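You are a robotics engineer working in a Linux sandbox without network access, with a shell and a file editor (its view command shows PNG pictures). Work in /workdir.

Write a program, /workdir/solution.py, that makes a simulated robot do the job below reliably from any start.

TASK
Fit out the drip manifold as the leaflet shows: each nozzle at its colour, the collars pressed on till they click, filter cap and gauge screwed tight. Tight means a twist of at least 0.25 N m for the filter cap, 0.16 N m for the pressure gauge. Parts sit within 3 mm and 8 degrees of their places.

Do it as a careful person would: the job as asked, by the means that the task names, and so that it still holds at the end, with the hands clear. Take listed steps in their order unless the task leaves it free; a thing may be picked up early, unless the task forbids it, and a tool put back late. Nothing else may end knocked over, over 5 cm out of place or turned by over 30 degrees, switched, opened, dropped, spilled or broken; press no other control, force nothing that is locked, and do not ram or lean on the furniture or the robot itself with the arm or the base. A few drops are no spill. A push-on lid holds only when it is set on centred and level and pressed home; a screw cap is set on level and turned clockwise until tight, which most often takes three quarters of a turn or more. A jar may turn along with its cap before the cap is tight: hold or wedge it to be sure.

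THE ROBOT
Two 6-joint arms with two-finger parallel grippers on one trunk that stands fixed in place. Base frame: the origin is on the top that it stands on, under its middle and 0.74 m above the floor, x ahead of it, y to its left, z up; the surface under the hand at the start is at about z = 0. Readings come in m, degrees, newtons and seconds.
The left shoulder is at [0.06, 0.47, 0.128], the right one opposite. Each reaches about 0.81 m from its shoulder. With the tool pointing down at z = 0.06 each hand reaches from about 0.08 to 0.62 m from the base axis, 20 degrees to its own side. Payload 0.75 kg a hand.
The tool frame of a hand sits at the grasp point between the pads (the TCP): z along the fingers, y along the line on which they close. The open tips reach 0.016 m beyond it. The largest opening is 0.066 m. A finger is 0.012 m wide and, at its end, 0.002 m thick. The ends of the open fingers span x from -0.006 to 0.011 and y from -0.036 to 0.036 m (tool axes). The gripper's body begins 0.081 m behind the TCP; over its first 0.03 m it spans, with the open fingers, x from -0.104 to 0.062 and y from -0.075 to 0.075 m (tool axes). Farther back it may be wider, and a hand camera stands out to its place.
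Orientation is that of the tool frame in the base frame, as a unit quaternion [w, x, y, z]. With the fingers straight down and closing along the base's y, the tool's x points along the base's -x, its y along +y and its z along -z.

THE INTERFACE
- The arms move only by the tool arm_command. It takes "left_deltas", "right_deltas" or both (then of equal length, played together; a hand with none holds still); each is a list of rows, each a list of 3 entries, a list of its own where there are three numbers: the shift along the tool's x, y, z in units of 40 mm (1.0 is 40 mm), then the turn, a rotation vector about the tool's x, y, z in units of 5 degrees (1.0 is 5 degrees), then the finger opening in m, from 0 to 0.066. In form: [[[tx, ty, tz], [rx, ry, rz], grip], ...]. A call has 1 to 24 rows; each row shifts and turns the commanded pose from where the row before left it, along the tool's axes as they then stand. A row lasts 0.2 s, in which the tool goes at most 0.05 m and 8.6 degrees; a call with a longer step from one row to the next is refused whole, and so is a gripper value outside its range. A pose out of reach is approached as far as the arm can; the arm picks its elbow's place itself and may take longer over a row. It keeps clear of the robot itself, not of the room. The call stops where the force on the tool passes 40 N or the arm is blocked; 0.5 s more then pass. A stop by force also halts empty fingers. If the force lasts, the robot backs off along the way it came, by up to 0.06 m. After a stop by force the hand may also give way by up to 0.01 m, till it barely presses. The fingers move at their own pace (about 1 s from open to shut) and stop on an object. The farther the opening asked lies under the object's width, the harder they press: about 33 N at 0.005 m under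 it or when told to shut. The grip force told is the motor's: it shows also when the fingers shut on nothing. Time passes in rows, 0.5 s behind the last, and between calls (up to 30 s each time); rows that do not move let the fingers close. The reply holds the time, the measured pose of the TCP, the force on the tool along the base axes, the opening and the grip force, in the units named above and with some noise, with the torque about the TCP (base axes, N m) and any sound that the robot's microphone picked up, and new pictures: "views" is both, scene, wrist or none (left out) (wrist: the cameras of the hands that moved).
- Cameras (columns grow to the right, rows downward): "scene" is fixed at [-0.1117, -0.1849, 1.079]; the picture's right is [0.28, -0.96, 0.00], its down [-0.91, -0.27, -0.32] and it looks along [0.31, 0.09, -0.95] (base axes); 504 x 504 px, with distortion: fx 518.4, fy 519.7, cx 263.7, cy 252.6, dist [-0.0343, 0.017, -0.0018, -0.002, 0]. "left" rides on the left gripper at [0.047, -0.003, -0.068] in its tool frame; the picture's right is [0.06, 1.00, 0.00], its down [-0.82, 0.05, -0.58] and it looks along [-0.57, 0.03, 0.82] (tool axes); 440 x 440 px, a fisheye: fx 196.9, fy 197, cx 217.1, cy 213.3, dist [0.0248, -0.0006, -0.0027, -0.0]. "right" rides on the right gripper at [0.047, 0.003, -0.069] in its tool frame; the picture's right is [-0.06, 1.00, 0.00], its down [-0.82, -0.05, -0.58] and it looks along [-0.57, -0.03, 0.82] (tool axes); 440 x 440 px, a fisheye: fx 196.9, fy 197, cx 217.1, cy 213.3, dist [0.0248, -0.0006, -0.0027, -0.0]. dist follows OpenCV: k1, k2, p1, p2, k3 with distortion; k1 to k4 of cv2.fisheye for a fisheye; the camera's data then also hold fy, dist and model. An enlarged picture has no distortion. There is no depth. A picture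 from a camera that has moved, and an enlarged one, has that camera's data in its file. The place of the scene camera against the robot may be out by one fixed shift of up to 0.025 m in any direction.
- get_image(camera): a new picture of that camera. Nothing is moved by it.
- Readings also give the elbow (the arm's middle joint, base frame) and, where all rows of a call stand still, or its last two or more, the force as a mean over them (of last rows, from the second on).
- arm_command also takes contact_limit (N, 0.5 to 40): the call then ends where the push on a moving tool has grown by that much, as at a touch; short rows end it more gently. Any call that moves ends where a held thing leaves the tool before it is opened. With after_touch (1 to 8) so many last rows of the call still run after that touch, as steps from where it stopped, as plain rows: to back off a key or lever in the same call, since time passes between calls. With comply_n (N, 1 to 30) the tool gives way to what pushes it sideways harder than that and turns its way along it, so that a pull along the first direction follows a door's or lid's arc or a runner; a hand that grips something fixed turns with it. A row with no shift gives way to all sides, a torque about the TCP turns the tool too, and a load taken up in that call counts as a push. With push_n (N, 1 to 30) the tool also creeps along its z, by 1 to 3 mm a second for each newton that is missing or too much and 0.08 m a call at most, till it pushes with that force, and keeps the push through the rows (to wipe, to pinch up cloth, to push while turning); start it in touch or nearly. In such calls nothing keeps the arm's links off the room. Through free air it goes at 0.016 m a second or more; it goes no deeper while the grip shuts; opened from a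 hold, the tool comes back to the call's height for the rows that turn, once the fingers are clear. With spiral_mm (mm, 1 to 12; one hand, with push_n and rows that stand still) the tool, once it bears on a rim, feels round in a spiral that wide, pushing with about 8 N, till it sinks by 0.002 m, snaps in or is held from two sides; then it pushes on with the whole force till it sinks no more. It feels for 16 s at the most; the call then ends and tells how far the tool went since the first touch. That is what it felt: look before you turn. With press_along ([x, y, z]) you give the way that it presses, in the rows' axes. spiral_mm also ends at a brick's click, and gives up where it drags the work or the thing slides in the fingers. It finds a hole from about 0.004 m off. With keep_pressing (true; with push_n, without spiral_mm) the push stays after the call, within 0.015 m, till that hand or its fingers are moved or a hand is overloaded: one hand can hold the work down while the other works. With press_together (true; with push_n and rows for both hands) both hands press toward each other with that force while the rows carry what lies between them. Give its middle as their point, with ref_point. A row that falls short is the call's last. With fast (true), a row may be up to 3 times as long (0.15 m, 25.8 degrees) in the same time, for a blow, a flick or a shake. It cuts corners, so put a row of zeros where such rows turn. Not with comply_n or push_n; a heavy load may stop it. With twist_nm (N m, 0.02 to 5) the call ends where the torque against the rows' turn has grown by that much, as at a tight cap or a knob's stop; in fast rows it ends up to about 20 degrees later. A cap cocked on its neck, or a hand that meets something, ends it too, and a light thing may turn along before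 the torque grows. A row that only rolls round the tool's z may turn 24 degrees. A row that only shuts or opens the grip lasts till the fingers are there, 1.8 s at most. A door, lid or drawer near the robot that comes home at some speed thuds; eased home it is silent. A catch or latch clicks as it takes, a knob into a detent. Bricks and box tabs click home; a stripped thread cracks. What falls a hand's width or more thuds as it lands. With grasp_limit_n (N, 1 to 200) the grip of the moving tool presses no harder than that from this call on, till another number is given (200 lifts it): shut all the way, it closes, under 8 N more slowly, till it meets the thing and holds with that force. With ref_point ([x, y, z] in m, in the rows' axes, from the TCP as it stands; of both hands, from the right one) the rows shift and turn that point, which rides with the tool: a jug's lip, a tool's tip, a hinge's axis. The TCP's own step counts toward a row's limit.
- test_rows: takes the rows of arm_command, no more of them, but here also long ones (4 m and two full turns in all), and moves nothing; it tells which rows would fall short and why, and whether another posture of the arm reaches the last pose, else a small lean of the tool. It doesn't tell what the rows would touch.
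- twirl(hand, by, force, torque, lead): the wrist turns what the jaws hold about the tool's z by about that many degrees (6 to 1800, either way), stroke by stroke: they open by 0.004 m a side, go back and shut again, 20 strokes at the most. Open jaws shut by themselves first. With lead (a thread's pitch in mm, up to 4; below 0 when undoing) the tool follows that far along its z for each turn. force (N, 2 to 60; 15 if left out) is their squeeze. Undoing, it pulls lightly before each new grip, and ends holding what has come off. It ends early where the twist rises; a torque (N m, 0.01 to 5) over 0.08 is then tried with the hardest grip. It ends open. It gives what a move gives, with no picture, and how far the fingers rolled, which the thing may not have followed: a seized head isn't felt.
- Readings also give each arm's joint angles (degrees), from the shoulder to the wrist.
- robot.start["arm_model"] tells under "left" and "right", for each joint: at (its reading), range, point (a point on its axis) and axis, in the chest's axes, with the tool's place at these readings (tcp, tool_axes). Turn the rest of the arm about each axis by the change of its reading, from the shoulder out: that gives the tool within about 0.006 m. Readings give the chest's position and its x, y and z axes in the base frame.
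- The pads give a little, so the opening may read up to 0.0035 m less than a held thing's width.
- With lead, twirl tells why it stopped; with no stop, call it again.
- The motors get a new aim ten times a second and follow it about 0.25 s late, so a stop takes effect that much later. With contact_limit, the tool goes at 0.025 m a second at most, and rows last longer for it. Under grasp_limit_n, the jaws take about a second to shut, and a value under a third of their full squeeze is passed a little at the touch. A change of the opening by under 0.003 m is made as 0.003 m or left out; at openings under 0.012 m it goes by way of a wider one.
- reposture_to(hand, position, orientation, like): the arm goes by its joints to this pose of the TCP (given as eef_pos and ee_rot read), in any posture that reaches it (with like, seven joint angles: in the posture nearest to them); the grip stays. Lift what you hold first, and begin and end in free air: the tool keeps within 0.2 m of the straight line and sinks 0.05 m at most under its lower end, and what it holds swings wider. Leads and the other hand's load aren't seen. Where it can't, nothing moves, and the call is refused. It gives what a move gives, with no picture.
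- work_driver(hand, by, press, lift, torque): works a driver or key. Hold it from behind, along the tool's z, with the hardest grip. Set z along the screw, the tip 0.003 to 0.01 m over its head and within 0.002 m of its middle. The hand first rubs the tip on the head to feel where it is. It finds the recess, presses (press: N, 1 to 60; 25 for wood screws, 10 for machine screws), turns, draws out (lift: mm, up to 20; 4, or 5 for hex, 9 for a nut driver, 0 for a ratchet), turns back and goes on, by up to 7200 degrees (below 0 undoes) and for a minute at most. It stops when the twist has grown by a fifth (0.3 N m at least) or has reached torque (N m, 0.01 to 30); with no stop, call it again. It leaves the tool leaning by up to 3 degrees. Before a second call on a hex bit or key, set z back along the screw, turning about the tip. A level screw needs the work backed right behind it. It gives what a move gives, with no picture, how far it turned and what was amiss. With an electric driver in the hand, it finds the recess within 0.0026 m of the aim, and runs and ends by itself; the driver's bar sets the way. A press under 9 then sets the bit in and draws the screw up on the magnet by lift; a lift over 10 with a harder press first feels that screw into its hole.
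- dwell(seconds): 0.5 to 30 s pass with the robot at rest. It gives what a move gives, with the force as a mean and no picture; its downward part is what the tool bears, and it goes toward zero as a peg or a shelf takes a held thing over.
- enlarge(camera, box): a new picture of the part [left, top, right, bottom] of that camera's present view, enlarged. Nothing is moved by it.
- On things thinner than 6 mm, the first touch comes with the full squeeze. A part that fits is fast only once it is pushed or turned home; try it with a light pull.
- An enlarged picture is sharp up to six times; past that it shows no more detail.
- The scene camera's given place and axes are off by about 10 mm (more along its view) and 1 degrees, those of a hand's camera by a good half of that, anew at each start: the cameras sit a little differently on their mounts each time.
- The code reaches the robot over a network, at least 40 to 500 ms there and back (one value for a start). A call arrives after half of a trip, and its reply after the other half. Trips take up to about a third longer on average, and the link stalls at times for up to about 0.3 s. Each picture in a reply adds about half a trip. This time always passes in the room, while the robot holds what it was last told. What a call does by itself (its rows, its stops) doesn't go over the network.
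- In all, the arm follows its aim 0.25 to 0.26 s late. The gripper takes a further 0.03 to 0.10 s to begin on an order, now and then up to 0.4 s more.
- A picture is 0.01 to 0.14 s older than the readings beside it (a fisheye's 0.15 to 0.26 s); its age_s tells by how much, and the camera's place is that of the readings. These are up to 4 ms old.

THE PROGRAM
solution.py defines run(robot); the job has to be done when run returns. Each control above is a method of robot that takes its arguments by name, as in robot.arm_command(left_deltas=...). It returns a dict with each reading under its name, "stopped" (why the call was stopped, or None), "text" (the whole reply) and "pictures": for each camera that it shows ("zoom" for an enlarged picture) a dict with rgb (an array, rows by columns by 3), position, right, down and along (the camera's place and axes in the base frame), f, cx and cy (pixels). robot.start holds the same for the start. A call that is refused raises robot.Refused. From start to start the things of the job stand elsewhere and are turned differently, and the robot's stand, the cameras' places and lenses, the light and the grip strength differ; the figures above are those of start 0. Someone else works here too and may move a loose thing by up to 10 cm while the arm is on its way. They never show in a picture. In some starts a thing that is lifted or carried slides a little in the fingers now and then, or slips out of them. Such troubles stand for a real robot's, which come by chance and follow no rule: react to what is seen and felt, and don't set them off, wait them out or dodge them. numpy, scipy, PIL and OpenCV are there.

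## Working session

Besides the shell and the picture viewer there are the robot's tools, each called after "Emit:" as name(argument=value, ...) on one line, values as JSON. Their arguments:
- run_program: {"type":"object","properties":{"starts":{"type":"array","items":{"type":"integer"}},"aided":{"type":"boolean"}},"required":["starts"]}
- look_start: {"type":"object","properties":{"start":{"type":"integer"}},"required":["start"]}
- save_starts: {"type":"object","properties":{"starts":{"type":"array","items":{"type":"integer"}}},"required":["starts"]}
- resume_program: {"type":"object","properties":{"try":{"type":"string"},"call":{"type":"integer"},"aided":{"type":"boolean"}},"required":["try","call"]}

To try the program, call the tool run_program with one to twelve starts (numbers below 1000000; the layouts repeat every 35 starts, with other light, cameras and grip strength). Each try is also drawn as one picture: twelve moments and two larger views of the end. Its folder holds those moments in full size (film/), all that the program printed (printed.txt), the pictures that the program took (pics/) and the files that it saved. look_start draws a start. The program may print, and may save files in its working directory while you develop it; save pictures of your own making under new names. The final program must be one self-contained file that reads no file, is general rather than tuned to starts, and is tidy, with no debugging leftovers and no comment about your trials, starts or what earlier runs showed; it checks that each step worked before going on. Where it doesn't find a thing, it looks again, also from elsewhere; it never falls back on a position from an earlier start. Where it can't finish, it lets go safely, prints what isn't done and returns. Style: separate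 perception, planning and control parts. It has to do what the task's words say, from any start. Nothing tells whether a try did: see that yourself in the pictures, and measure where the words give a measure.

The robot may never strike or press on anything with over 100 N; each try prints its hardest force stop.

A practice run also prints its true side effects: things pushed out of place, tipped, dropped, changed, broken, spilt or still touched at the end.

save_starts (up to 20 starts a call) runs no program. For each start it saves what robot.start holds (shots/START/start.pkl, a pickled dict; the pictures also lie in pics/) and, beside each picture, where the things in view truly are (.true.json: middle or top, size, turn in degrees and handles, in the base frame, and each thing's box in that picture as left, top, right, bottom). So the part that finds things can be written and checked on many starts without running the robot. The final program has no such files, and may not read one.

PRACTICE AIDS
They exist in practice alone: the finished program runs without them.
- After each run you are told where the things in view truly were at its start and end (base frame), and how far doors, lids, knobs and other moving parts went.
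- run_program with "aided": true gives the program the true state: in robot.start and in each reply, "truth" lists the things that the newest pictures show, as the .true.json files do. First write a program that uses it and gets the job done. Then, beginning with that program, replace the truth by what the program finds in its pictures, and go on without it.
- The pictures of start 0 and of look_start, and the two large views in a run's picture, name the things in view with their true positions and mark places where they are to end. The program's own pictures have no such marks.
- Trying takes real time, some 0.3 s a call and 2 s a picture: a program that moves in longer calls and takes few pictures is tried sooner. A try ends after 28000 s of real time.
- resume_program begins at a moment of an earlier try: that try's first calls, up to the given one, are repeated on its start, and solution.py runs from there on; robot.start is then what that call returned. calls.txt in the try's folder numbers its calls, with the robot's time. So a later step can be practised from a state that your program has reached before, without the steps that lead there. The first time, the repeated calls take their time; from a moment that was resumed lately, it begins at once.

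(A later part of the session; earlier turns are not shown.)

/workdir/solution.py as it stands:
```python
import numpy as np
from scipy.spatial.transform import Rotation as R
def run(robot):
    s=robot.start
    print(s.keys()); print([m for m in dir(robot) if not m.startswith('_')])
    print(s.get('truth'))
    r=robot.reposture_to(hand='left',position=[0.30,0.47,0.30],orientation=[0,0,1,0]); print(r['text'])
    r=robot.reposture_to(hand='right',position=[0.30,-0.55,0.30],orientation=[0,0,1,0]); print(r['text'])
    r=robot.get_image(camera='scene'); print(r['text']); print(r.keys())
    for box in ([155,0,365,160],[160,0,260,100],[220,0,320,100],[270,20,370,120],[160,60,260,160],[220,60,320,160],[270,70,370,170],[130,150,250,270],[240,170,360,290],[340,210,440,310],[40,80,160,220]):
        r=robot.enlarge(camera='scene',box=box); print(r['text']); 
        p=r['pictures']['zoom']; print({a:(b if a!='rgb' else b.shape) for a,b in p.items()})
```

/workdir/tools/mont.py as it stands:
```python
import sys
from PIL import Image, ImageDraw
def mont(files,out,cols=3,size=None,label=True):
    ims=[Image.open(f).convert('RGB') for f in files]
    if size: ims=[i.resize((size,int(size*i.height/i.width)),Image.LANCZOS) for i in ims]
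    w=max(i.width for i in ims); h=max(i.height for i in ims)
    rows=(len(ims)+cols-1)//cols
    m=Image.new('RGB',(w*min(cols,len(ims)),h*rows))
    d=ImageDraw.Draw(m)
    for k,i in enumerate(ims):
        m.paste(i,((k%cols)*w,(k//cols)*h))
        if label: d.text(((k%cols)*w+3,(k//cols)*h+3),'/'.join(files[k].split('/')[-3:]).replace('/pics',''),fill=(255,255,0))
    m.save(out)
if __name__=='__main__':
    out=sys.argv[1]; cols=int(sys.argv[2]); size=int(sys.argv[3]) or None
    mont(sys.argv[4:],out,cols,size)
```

View /workdir/v/a.png

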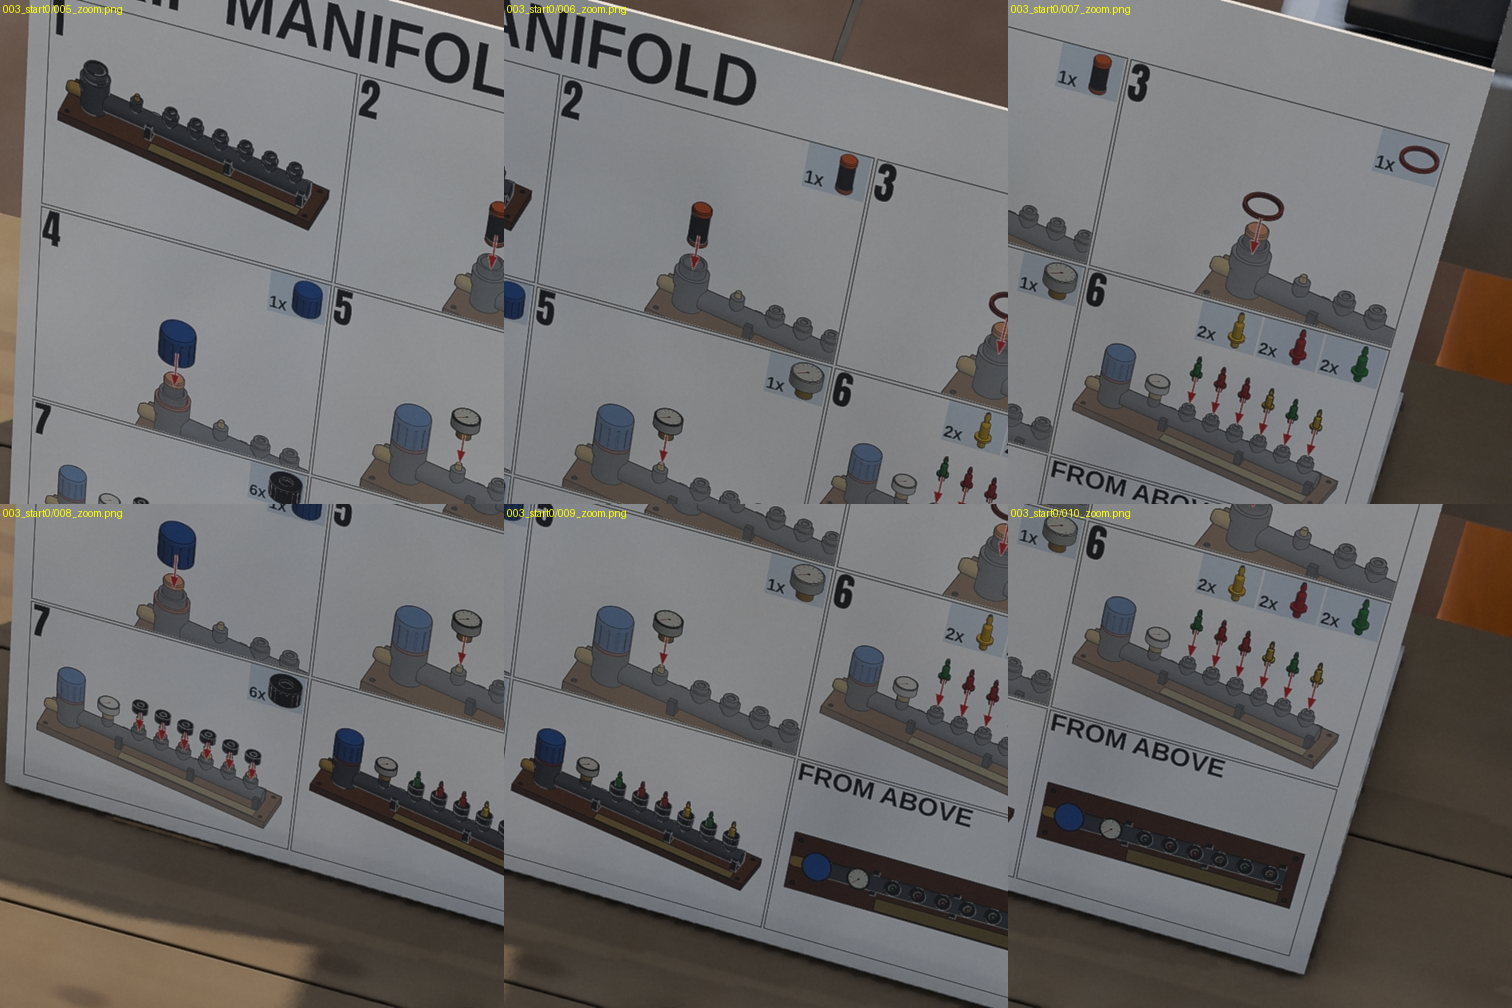

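View /workdir/v/b.png

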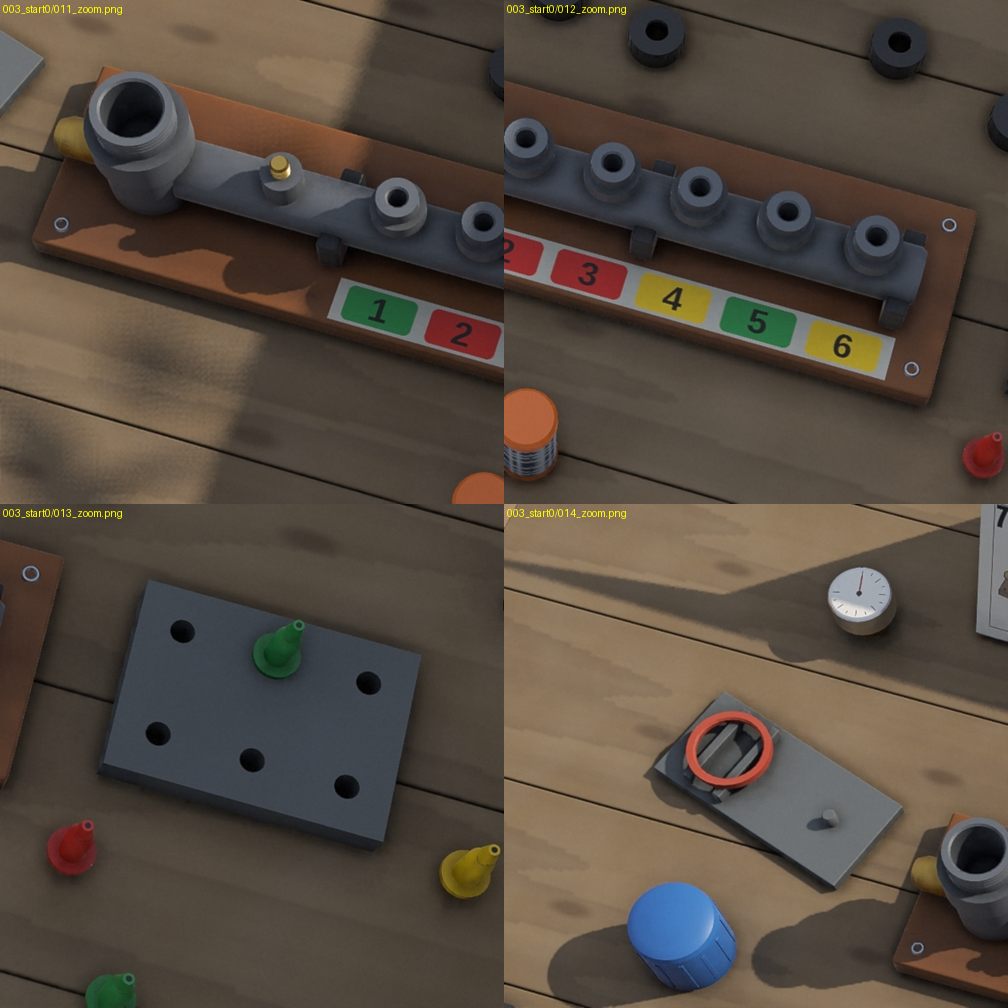

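```bash
cd /workdir; python3 - <<'EOF'
import json
for s in range(20):
    t=json.load(open(f'shots/{s}/pics/000_scene.true.json'))['things']
    seen={ (x['name'],tuple(x['centre'])):x for x in t}
    for c in ('left','right'):
        for x in json.load(open(f'shots/{s}/pics/000_{c}.true.json'))['things']: seen.setdefault((x['name'],tuple(x['centre'])),x)
    c=json.load(open(f'shots/{s}/pics/000_scene.json'))
    print('==',s,len(seen),c['position'],c['f'])
    print('  '+'; '.join(f"{x['name'].replace(' nozzle','N').replace('lock collar','C').replace('filter ','').replace('pressure ','').replace('sealing ','')} {x['centre'][0]:.2f},{x['centre'][1]:.2f},{x['centre'][2]*1000:.0f}"+(f" t{x['tilt']}" if x['tilt'] else '') for x in seen.values()))
    if s in (0,1,2,3,4): print('  ',{x['name']:x['size'] for x in seen.values()})
import collections
S=collections.defaultdict(set)
for s in range(20):
    for x in json.load(open(f'shots/{s}/pics/000_scene.true.json'))['things']: S[x['name']].add((tuple(x['size']),x['tilt'],tuple(x['foot_top_z'])))
for k,v in S.items(): print(k,v)
EOF
python3 tools/mont.py v/a.png 4 0 shots/{1,2,3,4,5,6,7,8}/pics/000_scene.png; python3 tools/mont.py v/b.png 4 0 shots/{9,10,11,12,13,14,15,16,17,18,19}/pics/000_scene.png
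```

```text
== 0 16 [-0.1117, -0.1849, 1.079] 518.4
  greenN 0.17,-0.32,26; redN 0.10,-0.14,26; redN 0.23,-0.29,26; yellowN 0.14,-0.27,26; greenN 0.34,-0.35,29; yellowN 0.27,-0.45,26; screen 0.17,-0.06,31; ring 0.36,0.37,19; C 0.43,-0.00,8; C 0.42,-0.06,8; C 0.45,-0.19,8; C 0.42,-0.26,8; C 0.48,-0.32,8; C 0.41,-0.47,8; cap 0.23,0.34,24; gauge 0.49,0.32,17
   {'green nozzle': [0.021, 0.021, 0.052], 'red nozzle': [0.021, 0.021, 0.052], 'yellow nozzle': [0.021, 0.021, 0.052], 'filter screen': [0.031, 0.031, 0.062], 'sealing ring': [0.054, 0.054, 0.005], 'lock collar': [0.03, 0.03, 0.016], 'filter cap': [0.054, 0.054, 0.048], 'pressure gauge': [0.042, 0.042, 0.034]}
== 1 16 [-0.02, 0.0092, 1.0591] 468.0
  greenN 0.22,-0.35,29; redN 0.17,-0.28,8 t102; redN 0.28,-0.33,29; yellowN 0.42,-0.47,26; greenN 0.27,-0.37,29; yellowN 0.32,-0.43,8 t102; screen 0.18,0.24,31; ring 0.45,0.34,19; C 0.41,0.00,8; C 0.43,-0.12,8; C 0.43,-0.20,8; C 0.58,-0.28,8; C 0.46,-0.28,8; C 0.52,-0.38,8; cap 0.29,0.38,24; gauge 0.43,0.21,18 t62
   {'green nozzle': [0.021, 0.021, 0.052], 'red nozzle': [0.021, 0.021, 0.052], 'yellow nozzle': [0.021, 0.021, 0.052], 'filter screen': [0.031, 0.031, 0.062], 'sealing ring': [0.054, 0.054, 0.005], 'lock collar': [0.03, 0.03, 0.016], 'filter cap': [0.054, 0.054, 0.048], 'pressure gauge': [0.042, 0.042, 0.034]}
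== 2 16 [0.0251, 0.0026, 1.1326] 403.1
  greenN 0.17,-0.28,26; redN 0.21,-0.21,26; redN 0.34,-0.27,26; yellowN 0.25,-0.39,26; greenN 0.35,-0.37,29; yellowN 0.36,-0.42,29; screen 0.18,0.03,31; ring 0.44,0.33,19; C 0.41,-0.09,8; C 0.43,-0.16,8; C 0.40,-0.21,8; C 0.46,-0.23,8; C 0.50,-0.34,8; C 0.37,-0.47,8; cap 0.22,0.34,24; gauge 0.45,0.18,17
   {'green nozzle': [0.021, 0.021, 0.052], 'red nozzle': [0.021, 0.021, 0.052], 'yellow nozzle': [0.021, 0.021, 0.052], 'filter screen': [0.031, 0.031, 0.062], 'sealing ring': [0.054, 0.054, 0.005], 'lock collar': [0.03, 0.03, 0.016], 'filter cap': [0.054, 0.054, 0.048], 'pressure gauge': [0.042, 0.042, 0.034]}
== 3 16 [0.0002, -0.23, 1.0879] 509.0
  greenN 0.24,-0.40,26; redN 0.32,-0.30,29; redN 0.37,-0.31,29; yellowN 0.19,-0.35,26; greenN 0.43,-0.38,8 t102; yellowN 0.39,-0.47,26; screen 0.23,0.33,31; ring 0.37,0.38,19; C 0.40,-0.08,8; C 0.42,-0.13,8; C 0.42,-0.22,8; C 0.49,-0.28,8; C 0.43,-0.27,8; C 0.51,-0.35,8; cap 0.13,0.32,24; gauge 0.41,0.15,17
   {'green nozzle': [0.021, 0.021, 0.052], 'red nozzle': [0.021, 0.021, 0.052], 'yellow nozzle': [0.021, 0.021, 0.052], 'filter screen': [0.031, 0.031, 0.062], 'sealing ring': [0.054, 0.054, 0.005], 'lock collar': [0.03, 0.03, 0.016], 'filter cap': [0.054, 0.054, 0.048], 'pressure gauge': [0.042, 0.042, 0.034]}
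== 4 16 [-0.2985, 1.1187, 1.2688] 668.6
  greenN 0.18,-0.35,29; redN 0.31,-0.27,26; redN 0.23,-0.30,29; yellowN 0.18,-0.39,29; greenN 0.23,-0.35,29; yellowN 0.34,-0.36,26; screen 0.18,0.29,31; ring 0.46,0.34,19; C 0.42,-0.07,8; C 0.42,-0.14,8; C 0.43,-0.22,8; C 0.57,-0.28,8; C 0.38,-0.30,8; C 0.49,-0.30,8; cap 0.29,0.32,24; gauge 0.42,0.23,25
   {'green nozzle': [0.021, 0.021, 0.052], 'red nozzle': [0.021, 0.021, 0.052], 'yellow nozzle': [0.021, 0.021, 0.052], 'filter screen': [0.031, 0.031, 0.062], 'sealing ring': [0.054, 0.054, 0.005], 'lock collar': [0.03, 0.03, 0.016], 'filter cap': [0.054, 0.054, 0.048], 'pressure gauge': [0.042, 0.042, 0.034]}
== 5 16 [-0.1644, -0.0422, 1.1209] 420.4
  greenN 0.08,-0.34,26; redN 0.16,-0.22,26; redN 0.34,-0.31,29; yellowN 0.20,-0.42,26; greenN 0.34,-0.35,29; yellowN 0.39,-0.51,26; screen 0.22,-0.01,31; ring 0.29,0.36,19; C 0.41,-0.08,8; C 0.40,-0.16,8; C 0.40,-0.22,8; C 0.49,-0.27,8; C 0.47,-0.21,8; C 0.44,-0.42,8; cap 0.12,0.31,24; gauge 0.42,0.15,17
== 6 16 [0.0073, -0.0373, 1.0782] 417.8
  greenN 0.20,-0.31,26; redN 0.15,-0.19,26; redN 0.21,-0.18,26; yellowN 0.27,-0.46,26; greenN 0.34,-0.35,29; yellowN 0.19,-0.45,26; screen 0.23,0.23,31; ring 0.36,0.38,19; C 0.42,-0.08,8; C 0.41,-0.18,8; C 0.43,-0.29,8; C 0.50,-0.38,8; C 0.52,-0.29,8; C 0.40,-0.42,8; cap 0.07,0.28,24; gauge 0.47,0.26,17
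== 7 16 [-0.0932, 0.3266, 1.3685] 668.6
  greenN 0.21,-0.34,26; redN 0.27,-0.27,15 t68; redN 0.34,-0.28,26; yellowN 0.40,-0.36,26; greenN 0.34,-0.35,29; yellowN 0.44,-0.42,26; screen 0.33,0.38,31; ring 0.43,0.24,19; C 0.41,-0.06,8; C 0.45,-0.17,8; C 0.45,-0.23,8; C 0.41,-0.28,8; C 0.47,-0.28,8; C 0.56,-0.34,8; cap 0.25,0.39,24; gauge 0.43,0.16,25
== 8 16 [0.0238, -0.0089, 1.1465] 501.8
  greenN 0.24,-0.36,26; redN 0.13,-0.28,26; redN 0.40,-0.26,8 t102; yellowN 0.12,-0.32,26; greenN 0.34,-0.35,29; yellowN 0.23,-0.45,26; screen 0.28,0.41,31; ring 0.47,0.34,19; C 0.41,0.03,8; C 0.44,-0.12,8; C 0.45,-0.18,8; C 0.44,-0.25,8; C 0.51,-0.31,8; C 0.58,-0.38,8; cap 0.18,0.20,24; gauge 0.43,0.17,17
== 9 16 [-0.5909, 1.0834, 1.1249] 668.6
  greenN 0.25,-0.34,26; redN 0.30,-0.31,29; redN 0.35,-0.31,29; yellowN 0.17,-0.35,26; greenN 0.35,-0.35,29; yellowN 0.45,-0.39,26; screen 0.42,0.17,31; ring 0.39,0.37,19; C 0.39,0.04,8; C 0.44,-0.06,8; C 0.45,-0.16,8; C 0.44,-0.25,8; C 0.46,-0.33,8; C 0.45,-0.44,8; cap 0.23,0.31,24; gauge 0.55,0.31,17
== 10 16 [-0.0947, 1.0415, 0.8295] 668.6
  greenN 0.21,-0.37,29; redN 0.30,-0.32,8 t102; redN 0.27,-0.35,29; yellowN 0.20,-0.41,29; greenN 0.34,-0.41,8 t102; yellowN 0.36,-0.37,26; screen 0.24,0.33,31; ring 0.41,0.39,19; C 0.42,-0.06,8; C 0.41,-0.16,8; C 0.41,-0.21,8; C 0.42,-0.26,8; C 0.52,-0.38,8; C 0.46,-0.46,8; cap 0.10,0.30,24; gauge 0.56,0.25,17
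== 11 16 [-0.0211, -0.1111, 1.1078] 385.3
  greenN 0.31,-0.40,29; redN 0.14,-0.27,26; redN 0.36,-0.36,29; yellowN 0.25,-0.48,26; greenN 0.36,-0.40,29; yellowN 0.40,-0.55,26; screen 0.11,0.02,31; ring 0.36,0.32,19; C 0.40,-0.07,8; C 0.40,-0.21,8; C 0.44,-0.29,8; C 0.57,-0.36,8; C 0.45,-0.38,8; C 0.43,-0.48,8; cap 0.14,0.33,24; gauge 0.46,0.20,17
== 12 16 [-0.3733, 0.6466, 1.1657] 568.1
  greenN 0.14,-0.27,26; redN 0.18,-0.15,26; redN 0.37,-0.30,29; yellowN 0.24,-0.45,26; greenN 0.36,-0.34,29; yellowN 0.37,-0.44,26; screen 0.39,0.02,31; ring 0.37,0.40,19; C 0.41,-0.06,8; C 0.40,-0.17,8; C 0.42,-0.28,8; C 0.48,-0.21,8; C 0.52,-0.31,8; C 0.50,-0.38,8; cap 0.14,0.24,24; gauge 0.40,0.18,17
== 13 16 [-0.2499, -0.049, 1.3881] 542.4
  greenN 0.29,-0.35,29; redN 0.30,-0.27,15 t64; redN 0.34,-0.31,29; yellowN 0.19,-0.40,26; greenN 0.43,-0.35,26; yellowN 0.38,-0.42,26; screen 0.38,0.03,31; ring 0.33,0.40,19; C 0.42,-0.04,8; C 0.43,-0.14,8; C 0.41,-0.29,8; C 0.46,-0.30,8; C 0.55,-0.36,8; C 0.44,-0.41,8; cap 0.17,0.10,24; gauge 0.42,0.19,17
== 14 16 [0.1056, 0.7124, 0.6622] 477.7
  greenN 0.29,-0.35,29; redN 0.15,-0.31,26; redN 0.32,-0.28,15 t67; yellowN 0.23,-0.39,26; yellowN 0.36,-0.47,26; screen 0.56,0.33,31; ring 0.36,0.38,19; C 0.43,-0.00,8; C 0.46,-0.12,8; C 0.39,-0.20,8; C 0.46,-0.18,8; C 0.48,-0.32,8; C 0.55,-0.35,8; cap 0.27,0.36,24; gauge 0.42,0.18,17; nozzle block 0.32,-0.35,8
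== 15 16 [-0.2296, 0.0547, 1.4622] 607.4
  greenN 0.19,-0.35,29; redN 0.12,-0.25,8 t102; redN 0.21,-0.28,29; yellowN 0.22,-0.38,29; greenN 0.23,-0.32,29; yellowN 0.26,-0.35,29; screen 0.15,0.29,31; ring 0.41,0.33,19; C 0.41,0.01,8; C 0.40,-0.13,8; C 0.42,-0.05,8; C 0.47,-0.31,8; C 0.54,-0.36,8; C 0.49,-0.50,8; cap 0.47,0.45,24; gauge 0.54,0.24,17
== 16 16 [-0.1825, 1.0225, 0.9915] 625.9
  greenN 0.09,-0.29,26; redN 0.22,-0.38,29; redN 0.27,-0.38,29; yellowN 0.26,-0.53,26; greenN 0.27,-0.42,29; yellowN 0.28,-0.46,29; screen 0.34,-0.03,31; ring 0.38,0.31,19; C 0.39,-0.13,8; C 0.39,-0.20,8; C 0.40,-0.28,8; C 0.45,-0.34,8; C 0.35,-0.35,8; C 0.40,-0.55,8; cap 0.26,0.39,24; gauge 0.39,0.23,25
== 17 16 [-0.0259, -0.1398, 1.1397] 430.5
  greenN 0.29,-0.35,29; redN 0.12,-0.20,26; redN 0.32,-0.27,26; yellowN 0.19,-0.40,26; greenN 0.34,-0.35,29; yellowN 0.27,-0.49,26; screen 0.12,0.09,31; ring 0.39,0.39,19; C 0.43,-0.04,8; C 0.42,-0.14,8; C 0.43,-0.23,8; C 0.45,-0.31,8; C 0.47,-0.39,8; C 0.33,-0.54,8; cap 0.16,0.24,24; gauge 0.43,0.14,17
== 18 16 [-0.0983, 0.0555, 1.3795] 651.4
  greenN 0.22,-0.36,8 t102; redN 0.31,-0.27,26; redN 0.42,-0.25,8 t102; yellowN 0.24,-0.30,26; greenN 0.34,-0.35,29; yellowN 0.40,-0.37,26; screen 0.45,0.07,31; ring 0.29,0.38,19; C 0.43,-0.03,8; C 0.44,-0.12,8; C 0.46,-0.20,8; C 0.41,-0.31,8; C 0.53,-0.32,8; C 0.47,-0.28,8; cap 0.15,0.32,24; gauge 0.44,0.15,17
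== 19 16 [-0.1586, -0.101, 1.4808] 668.6
  greenN 0.15,-0.23,26; redN 0.29,-0.31,29; redN 0.35,-0.28,15 t67; yellowN 0.13,-0.36,26; greenN 0.34,-0.35,29; yellowN 0.24,-0.32,26; screen 0.39,0.17,31; ring 0.43,0.38,19; C 0.41,-0.01,8; C 0.43,-0.15,8; C 0.42,-0.21,8; C 0.45,-0.29,8; C 0.47,-0.35,8; C 0.54,-0.38,8; cap 0.29,0.44,24; gauge 0.48,0.29,25
green nozzle {((0.021, 0.021, 0.052), 0, (0.0, 0.052)), ((0.021, 0.021, 0.052), 102, (-0.01, 0.026)), ((0.021, 0.021, 0.052), 0, (0.003, 0.055)), ((0.021, 0.021, 0.052), 102, (-0.012, 0.028))}
red nozzle {((0.021, 0.021, 0.052), 0, (0.0, 0.052)), ((0.021, 0.021, 0.052), 67, (-0.009, 0.038)), ((0.021, 0.021, 0.052), 68, (-0.009, 0.038)), ((0.021, 0.021, 0.052), 102, (-0.012, 0.028)), ((0.021, 0.021, 0.052), 102, (-0.01, 0.026)), ((0.021, 0.021, 0.052), 64, (-0.009, 0.039)), ((0.021, 0.021, 0.052), 0, (0.003, 0.055))}
yellow nozzle {((0.021, 0.021, 0.052), 0, (0.0, 0.052)), ((0.021, 0.021, 0.052), 102, (-0.01, 0.026)), ((0.021, 0.021, 0.052), 0, (0.003, 0.055))}
filter screen {((0.031, 0.031, 0.062), 0, (0.0, 0.062))}
sealing ring {((0.054, 0.054, 0.005), 0, (0.016, 0.021))}
lock collar {((0.03, 0.03, 0.016), 0, (0.0, 0.016))}
filter cap {((0.054, 0.054, 0.048), 0, (0.0, 0.048))}
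pressure gauge {((0.042, 0.042, 0.034), 62, (-0.016, 0.051)), ((0.042, 0.042, 0.034), 0, (0.0, 0.034)), ((0.042, 0.042, 0.034), 0, (0.008, 0.042))}
nozzle block {((0.124, 0.09, 0.016), 0, (0.0, 0.016))}
```

View /workdir/v/a.png

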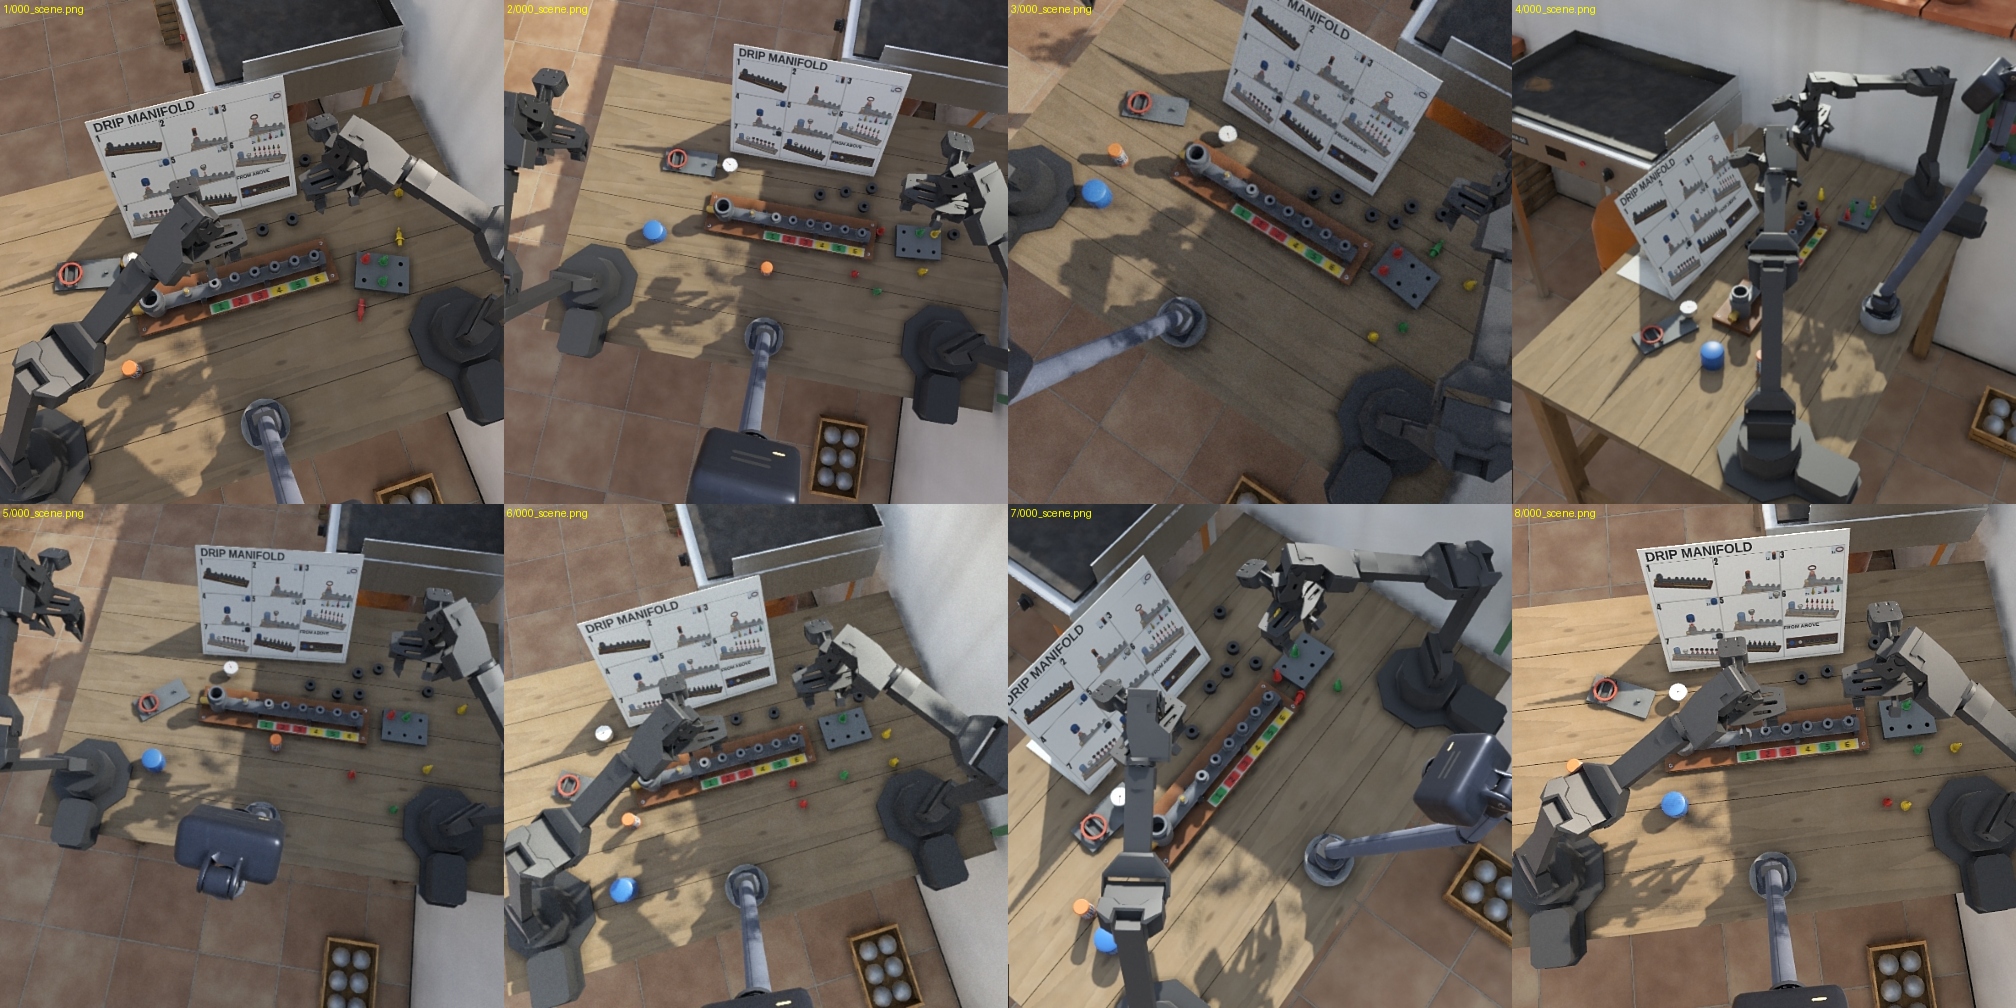

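View /workdir/v/b.png

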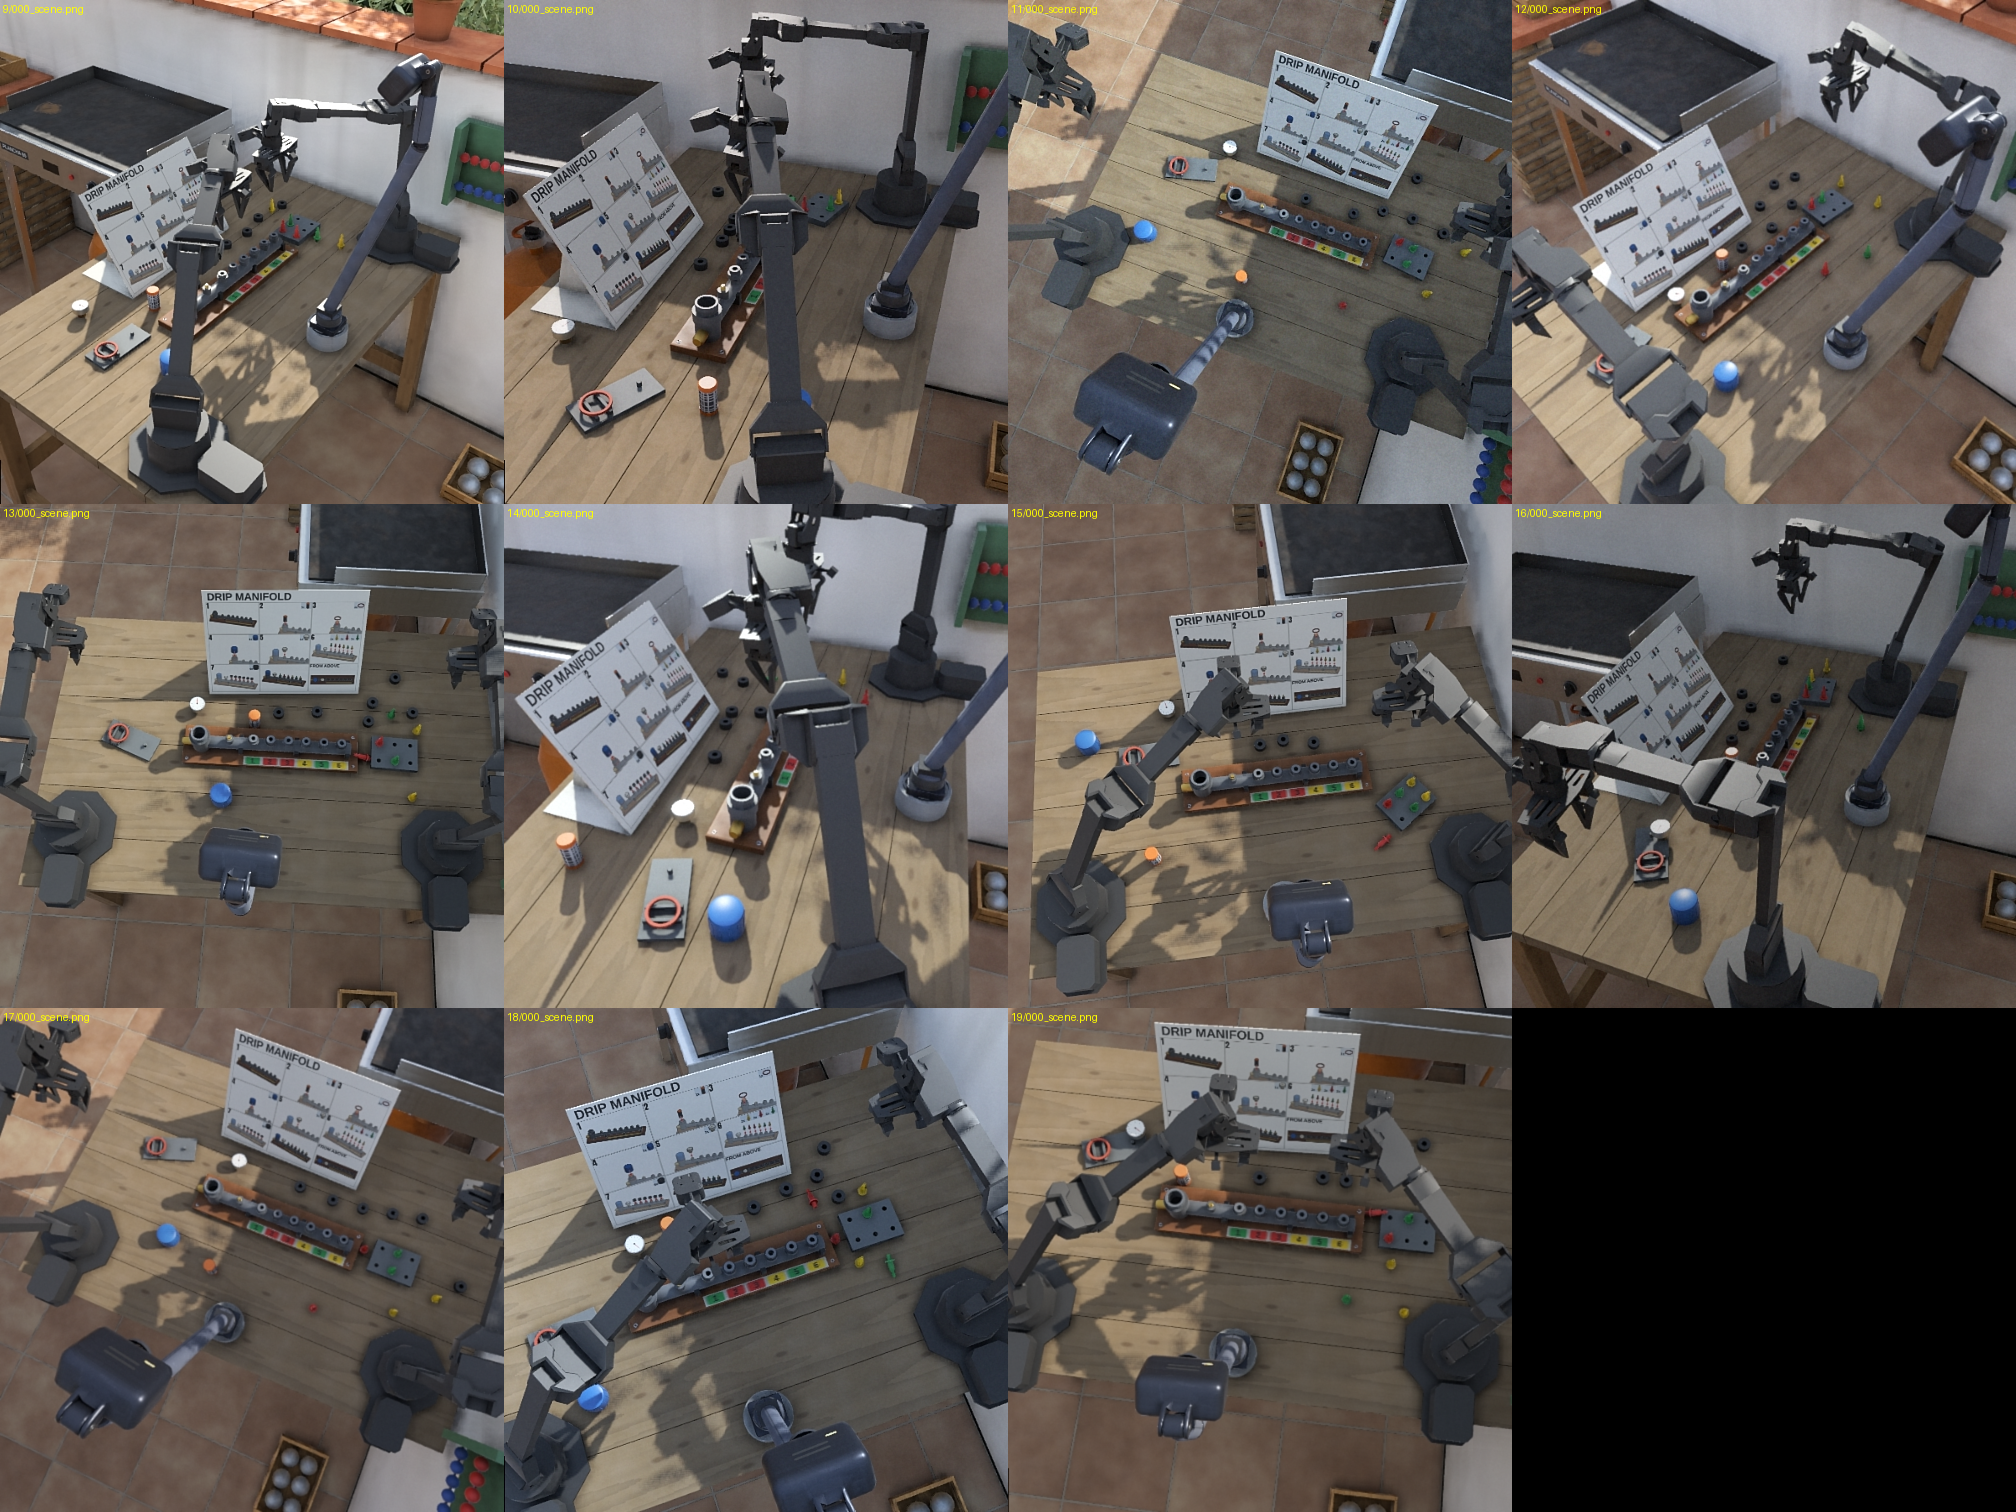

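```bash
cd /workdir; mkdir -p src
cat > src/explib.py <<'EOF'
import numpy as np, pickle, time
from scipy.spatial.transform import Rotation as Rot
def q2R(q): return Rot.from_quat([q[1],q[2],q[3],q[0]]).as_matrix()
def R2q(R):
    x,y,z,w=Rot.from_matrix(R).as_quat(); return [float(w),float(x),float(y),float(z)]
DOWN=np.diag([-1.,1.,-1.])
def ori(yaw=0,pitch=0,roll=0):
    return Rot.from_euler('z',yaw,degrees=True).as_matrix()@DOWN@Rot.from_euler('yx',[pitch,roll],degrees=True).as_matrix()
class Log:
    def __init__(s,robot): s.r=robot; s.log=[]; s.start=robot.start; s.Refused=robot.Refused; s.last=robot.start; s.add('start',{},robot.start)
    def add(s,n,k,r):
        d={a:b for a,b in r.items() if a!='pictures'}
        d['pictures']={c:{a:b for a,b in p.items() if a!='rgb'} for c,p in (r.get('pictures') or {}).items()}
        s.log.append((n,k,d))
        if 'left_eef_pos' in r: s.last=r
    def __getattr__(s,n):
        def f(**k):
            r=getattr(s.r,n)(**k); s.add(n,k,r); return r
        return f
    def save(s): pickle.dump(s.log,open('log.pkl','wb'))
def pose(r,h): return np.array(r[h+'_eef_pos']),q2R(r[h+'_ee_rot'])
def go(rb,h,p,R): return rb.reposture_to(hand=h,position=[float(x) for x in p],orientation=R2q(R))
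def step(rb,h,d,rot=(0,0,0),g=0.066,n=1,extra=0,**k):
    rows=[[[float(x)/0.04/n for x in d],[float(x)/5/n for x in rot],g]]*n+[[[0,0,0],[0,0,0],g]]*extra
    return rb.arm_command(**{h+'_deltas':rows},**k)
EOF
cat src/explib.py > solution.py; cat >> solution.py <<'EOF'
def run(robot):
    rb=Log(robot)
    try:
        go(rb,'left',[0.30,0.40,0.25],ori())
        go(rb,'right',[0.33,-0.10,0.12],ori())
        rb.dwell(seconds=1)
        rb.get_image(camera='right')
        rb.enlarge(camera='right',box=[110,60,330,280])
        rb.enlarge(camera='right',box=[60,20,200,160])
        p0,R0=pose(rb.last,'right'); print(p0)
        def rep(tag):
            p,R=pose(rb.last,'right'); print(tag,np.round(R0.T@(p-p0)*1000,1),np.round(Rot.from_matrix(R0.T@R).as_rotvec(degrees=True),2),rb.last['right_wrist_force'],rb.last['right_joint angles'],rb.last['clock'])
        for ax in range(3):
            c=0
            for d in [0,1,1,1,1,2,2,-1,-1,-1,-1,-2,-2,-2,-2,4]:
                v=np.zeros(3); v[ax]=d*1e-3; c+=d
                step(rb,'right',v); rep(f'ax{ax} cmd {c}')
                rb.enlarge(camera='right',box=[110,20,330,240])
        print(rb.last['text'])
    finally: rb.save()
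EOF
```

```text
(no output)
```

Emit:
run_program(starts=[0], aided=true)

```text
start 0: the program ran to its end; ended at 57 s after 102 calls; force stops 0; side effects: none; picture: runs/004_start0/film.png
truly, at the start (base frame, m): green nozzle middle [0.174, -0.32, 0.026], turned 46.0 degrees; red nozzle middle [0.098, -0.138, 0.026], turned 61.0 degrees; red nozzle middle [0.233, -0.289, 0.026], turned 84.0 degrees; yellow nozzle middle [0.137, -0.267, 0.026], turned -59.0 degrees; green nozzle middle [0.345, -0.355, 0.029], turned -90.0 degrees; yellow nozzle middle [0.271, -0.454, 0.026], turned 20.0 degrees; filter screen middle [0.172, -0.063, 0.031], turned -101.0 degrees; sealing ring middle [0.363, 0.366, 0.019], turned -108.0 degrees; lock collar middle [0.43, -0.002, 0.008], turned 76.0 degrees; lock collar middle [0.418, -0.062, 0.008], turned -120.0 degrees; lock collar middle [0.45, -0.191, 0.008], turned -122.0 degrees; lock collar middle [0.425, -0.264, 0.008], turned -10.0 degrees; lock collar middle [0.484, -0.324, 0.008], turned -173.0 degrees; lock collar middle [0.409, -0.467, 0.008], turned 35.0 degrees; filter cap middle [0.231, 0.342, 0.024], turned 180.0 degrees; pressure gauge middle [0.49, 0.323, 0.017], turned 148.0 degrees
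truly, at the end (base frame, m): green nozzle middle [0.174, -0.32, 0.026], turned 46.0 degrees; red nozzle middle [0.098, -0.138, 0.026], turned 61.0 degrees; red nozzle middle [0.233, -0.289, 0.026], turned 84.0 degrees; yellow nozzle middle [0.137, -0.267, 0.026], turned -59.0 degrees; green nozzle middle [0.345, -0.355, 0.029], turned -90.0 degrees; yellow nozzle middle [0.271, -0.454, 0.026], turned 20.0 degrees; filter screen middle [0.172, -0.063, 0.031], turned -101.0 degrees; sealing ring middle [0.363, 0.366, 0.019], turned -108.0 degrees; lock collar middle [0.43, -0.002, 0.008], turned 76.0 degrees; lock collar middle [0.418, -0.062, 0.008], turned -120.0 degrees; lock collar middle [0.45, -0.191, 0.008], turned -122.0 degrees; lock collar middle [0.425, -0.264, 0.008], turned -10.0 degrees; lock collar middle [0.484, -0.324, 0.008], turned -173.0 degrees; lock collar middle [0.409, -0.467, 0.008], turned 35.0 degrees; filter cap middle [0.231, 0.342, 0.024], turned 180.0 degrees; pressure gauge middle [0.49, 0.323, 0.017], turned 148.0 degrees
0 [ 0.7 -2.2 10.7] [1.14 0.81 0.23] [0.8, 0.2, -1.2] [53.8, 22.9, 0.0, 81.8, 0.0, 77.5, 53.7] 40.9
ax2 cmd 1 [ 0.6 -2.  10.5] [1.03 0.81 0.23] [0.6, 0.9, -0.8] [53.8, 22.8, 0.0, 81.7, 0.0, 77.5, 53.7] 42.0
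ax2 cmd 2 [ 0.5 -1.8 10.4] [1.03 0.69 0.23] [1.0, 1.5, -0.6] [53.8, 22.8, 0.0, 81.7, 0.0, 77.5, 53.7] 43.1
ax2 cmd 3 [-0.3 -0.7 10.3] [0.69 0.57 0.11] [1.6, 2.0, 0.4] [53.8, 22.8, 0.0, 81.7, 0.0, 77.2, 53.7] 44.1
ax2 cmd 4 [-0.2 -0.7 10.4] [0.69 0.57 0.11] [1.3, 1.3, 1.1] [53.8, 22.8, 0.0, 81.7, 0.0, 77.1, 53.7] 45.2
ax2 cmd 6 [-0.2 -0.2 11.1] [0.46 0.46 0.11] [1.6, 2.1, -0.4] [53.8, 22.8, 0.0, 81.9, 0.0, 76.8, 53.7] 46.3
ax2 cmd 8 [-0.5  0.2 11.6] [0.34 0.35 0.11] [1.5, 2.0, 0.9] [53.8, 22.8, 0.0, 81.9, 0.0, 76.5, 53.7] 47.4
ax2 cmd 7 [-0.8  0.1 11.5] [0.46 0.35 0.11] [1.2, 2.3, 0.4] [53.8, 22.8, 0.0, 82.0, 0.0, 76.5, 53.7] 48.4
ax2 cmd 6 [-0.7  0.1 11.6] [0.46 0.35 0.11] [1.5, 1.6, 0.0] [53.8, 22.8, 0.0, 82.0, 0.0, 76.5, 53.7] 49.5
ax2 cmd 5 [-0.6  0.1 11.6] [0.46 0.35 0.11] [-0.8, 0.3, -0.4] [53.8, 22.8, 0.0, 82.0, 0.0, 76.5, 53.7] 50.6
ax2 cmd 4 [ 0.  -0.3 11.8] [0.57 0.46 0.11] [-0.3, -0.8, -1.0] [53.8, 22.8, 0.0, 82.0, 0.0, 76.7, 53.7] 51.6
ax2 cmd 2 [ 0.8 -1.4 11.3] [0.8  0.69 0.11] [-0.8, -1.6, -1.0] [53.8, 22.8, 0.0, 82.0, 0.0, 77.1, 53.7] 52.7
ax2 cmd 0 [ 0.6 -1.2 10.1] [0.8  0.69 0.11] [-1.7, -1.3, -1.3] [53.8, 22.8, 0.0, 81.7, 0.0, 77.4, 53.7] 53.8
ax2 cmd -2 [ 0.8 -0.9  8.8] [0.8  0.69 0.11] [-0.3, -1.6, -1.8] [53.8, 22.8, 0.0, 81.5, 0.0, 77.6, 53.7] 54.9
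ax2 cmd -4 [ 0.9 -1.2  8. ] [1.03 0.8  0.11] [-1.2, -0.7, -1.4] [53.8, 22.7, 0.0, 81.4, 0.0, 77.9, 53.7] 55.9
ax2 cmd 0 [ 0.4 -0.7  7.3] [0.8  0.69 0.11] [0.3, -0.5, -0.1] [53.8, 22.7, 0.0, 81.2, 0.0, 77.9, 53.7] 57.0
clock: 57.0
left_eef_pos: [0.2996, 0.4004, 0.2461]
left_ee_rot: [-0.005, 0.001, 1.0, 0.001]
left_wrist_force: [-0.8, 0.5, -1.0]
left_wrist_torque: [-0.02, 0.02, 0.0]
left_finger_gap: 0.066
left_gripper_force: 0.1
left_joint angles: [16.2, -20.2, 0.0, 107.2, 0.0, 93.7, 16.1]
left_elbow: [0.014, 0.483, 0.43]
right_eef_pos: [0.329, -0.1023, 0.1096]
right_ee_rot: [-0.009, -0.001, 1.0, -0.013]
right_wrist_force: [0.3, -0.5, -0.1]
right_wrist_torque: [-0.1, 0.05, -0.04]
right_finger_gap: 0.066
right_gripper_force: 0.2
right_joint angles: [53.8, 22.7, 0.0, 81.2, 0.0, 77.9, 53.7]
right_elbow: [0.161, -0.332, 0.3822]
right joints allow a turn about the tool's z of: [120.0, -220.0]
chest position: [-0.0001, -0.0001, 0.128]
chest axes: [[1.0, 0.0, 0.0], [0.0, 1.0, 0.0], [0.0, 0.0, 1.0]]
```

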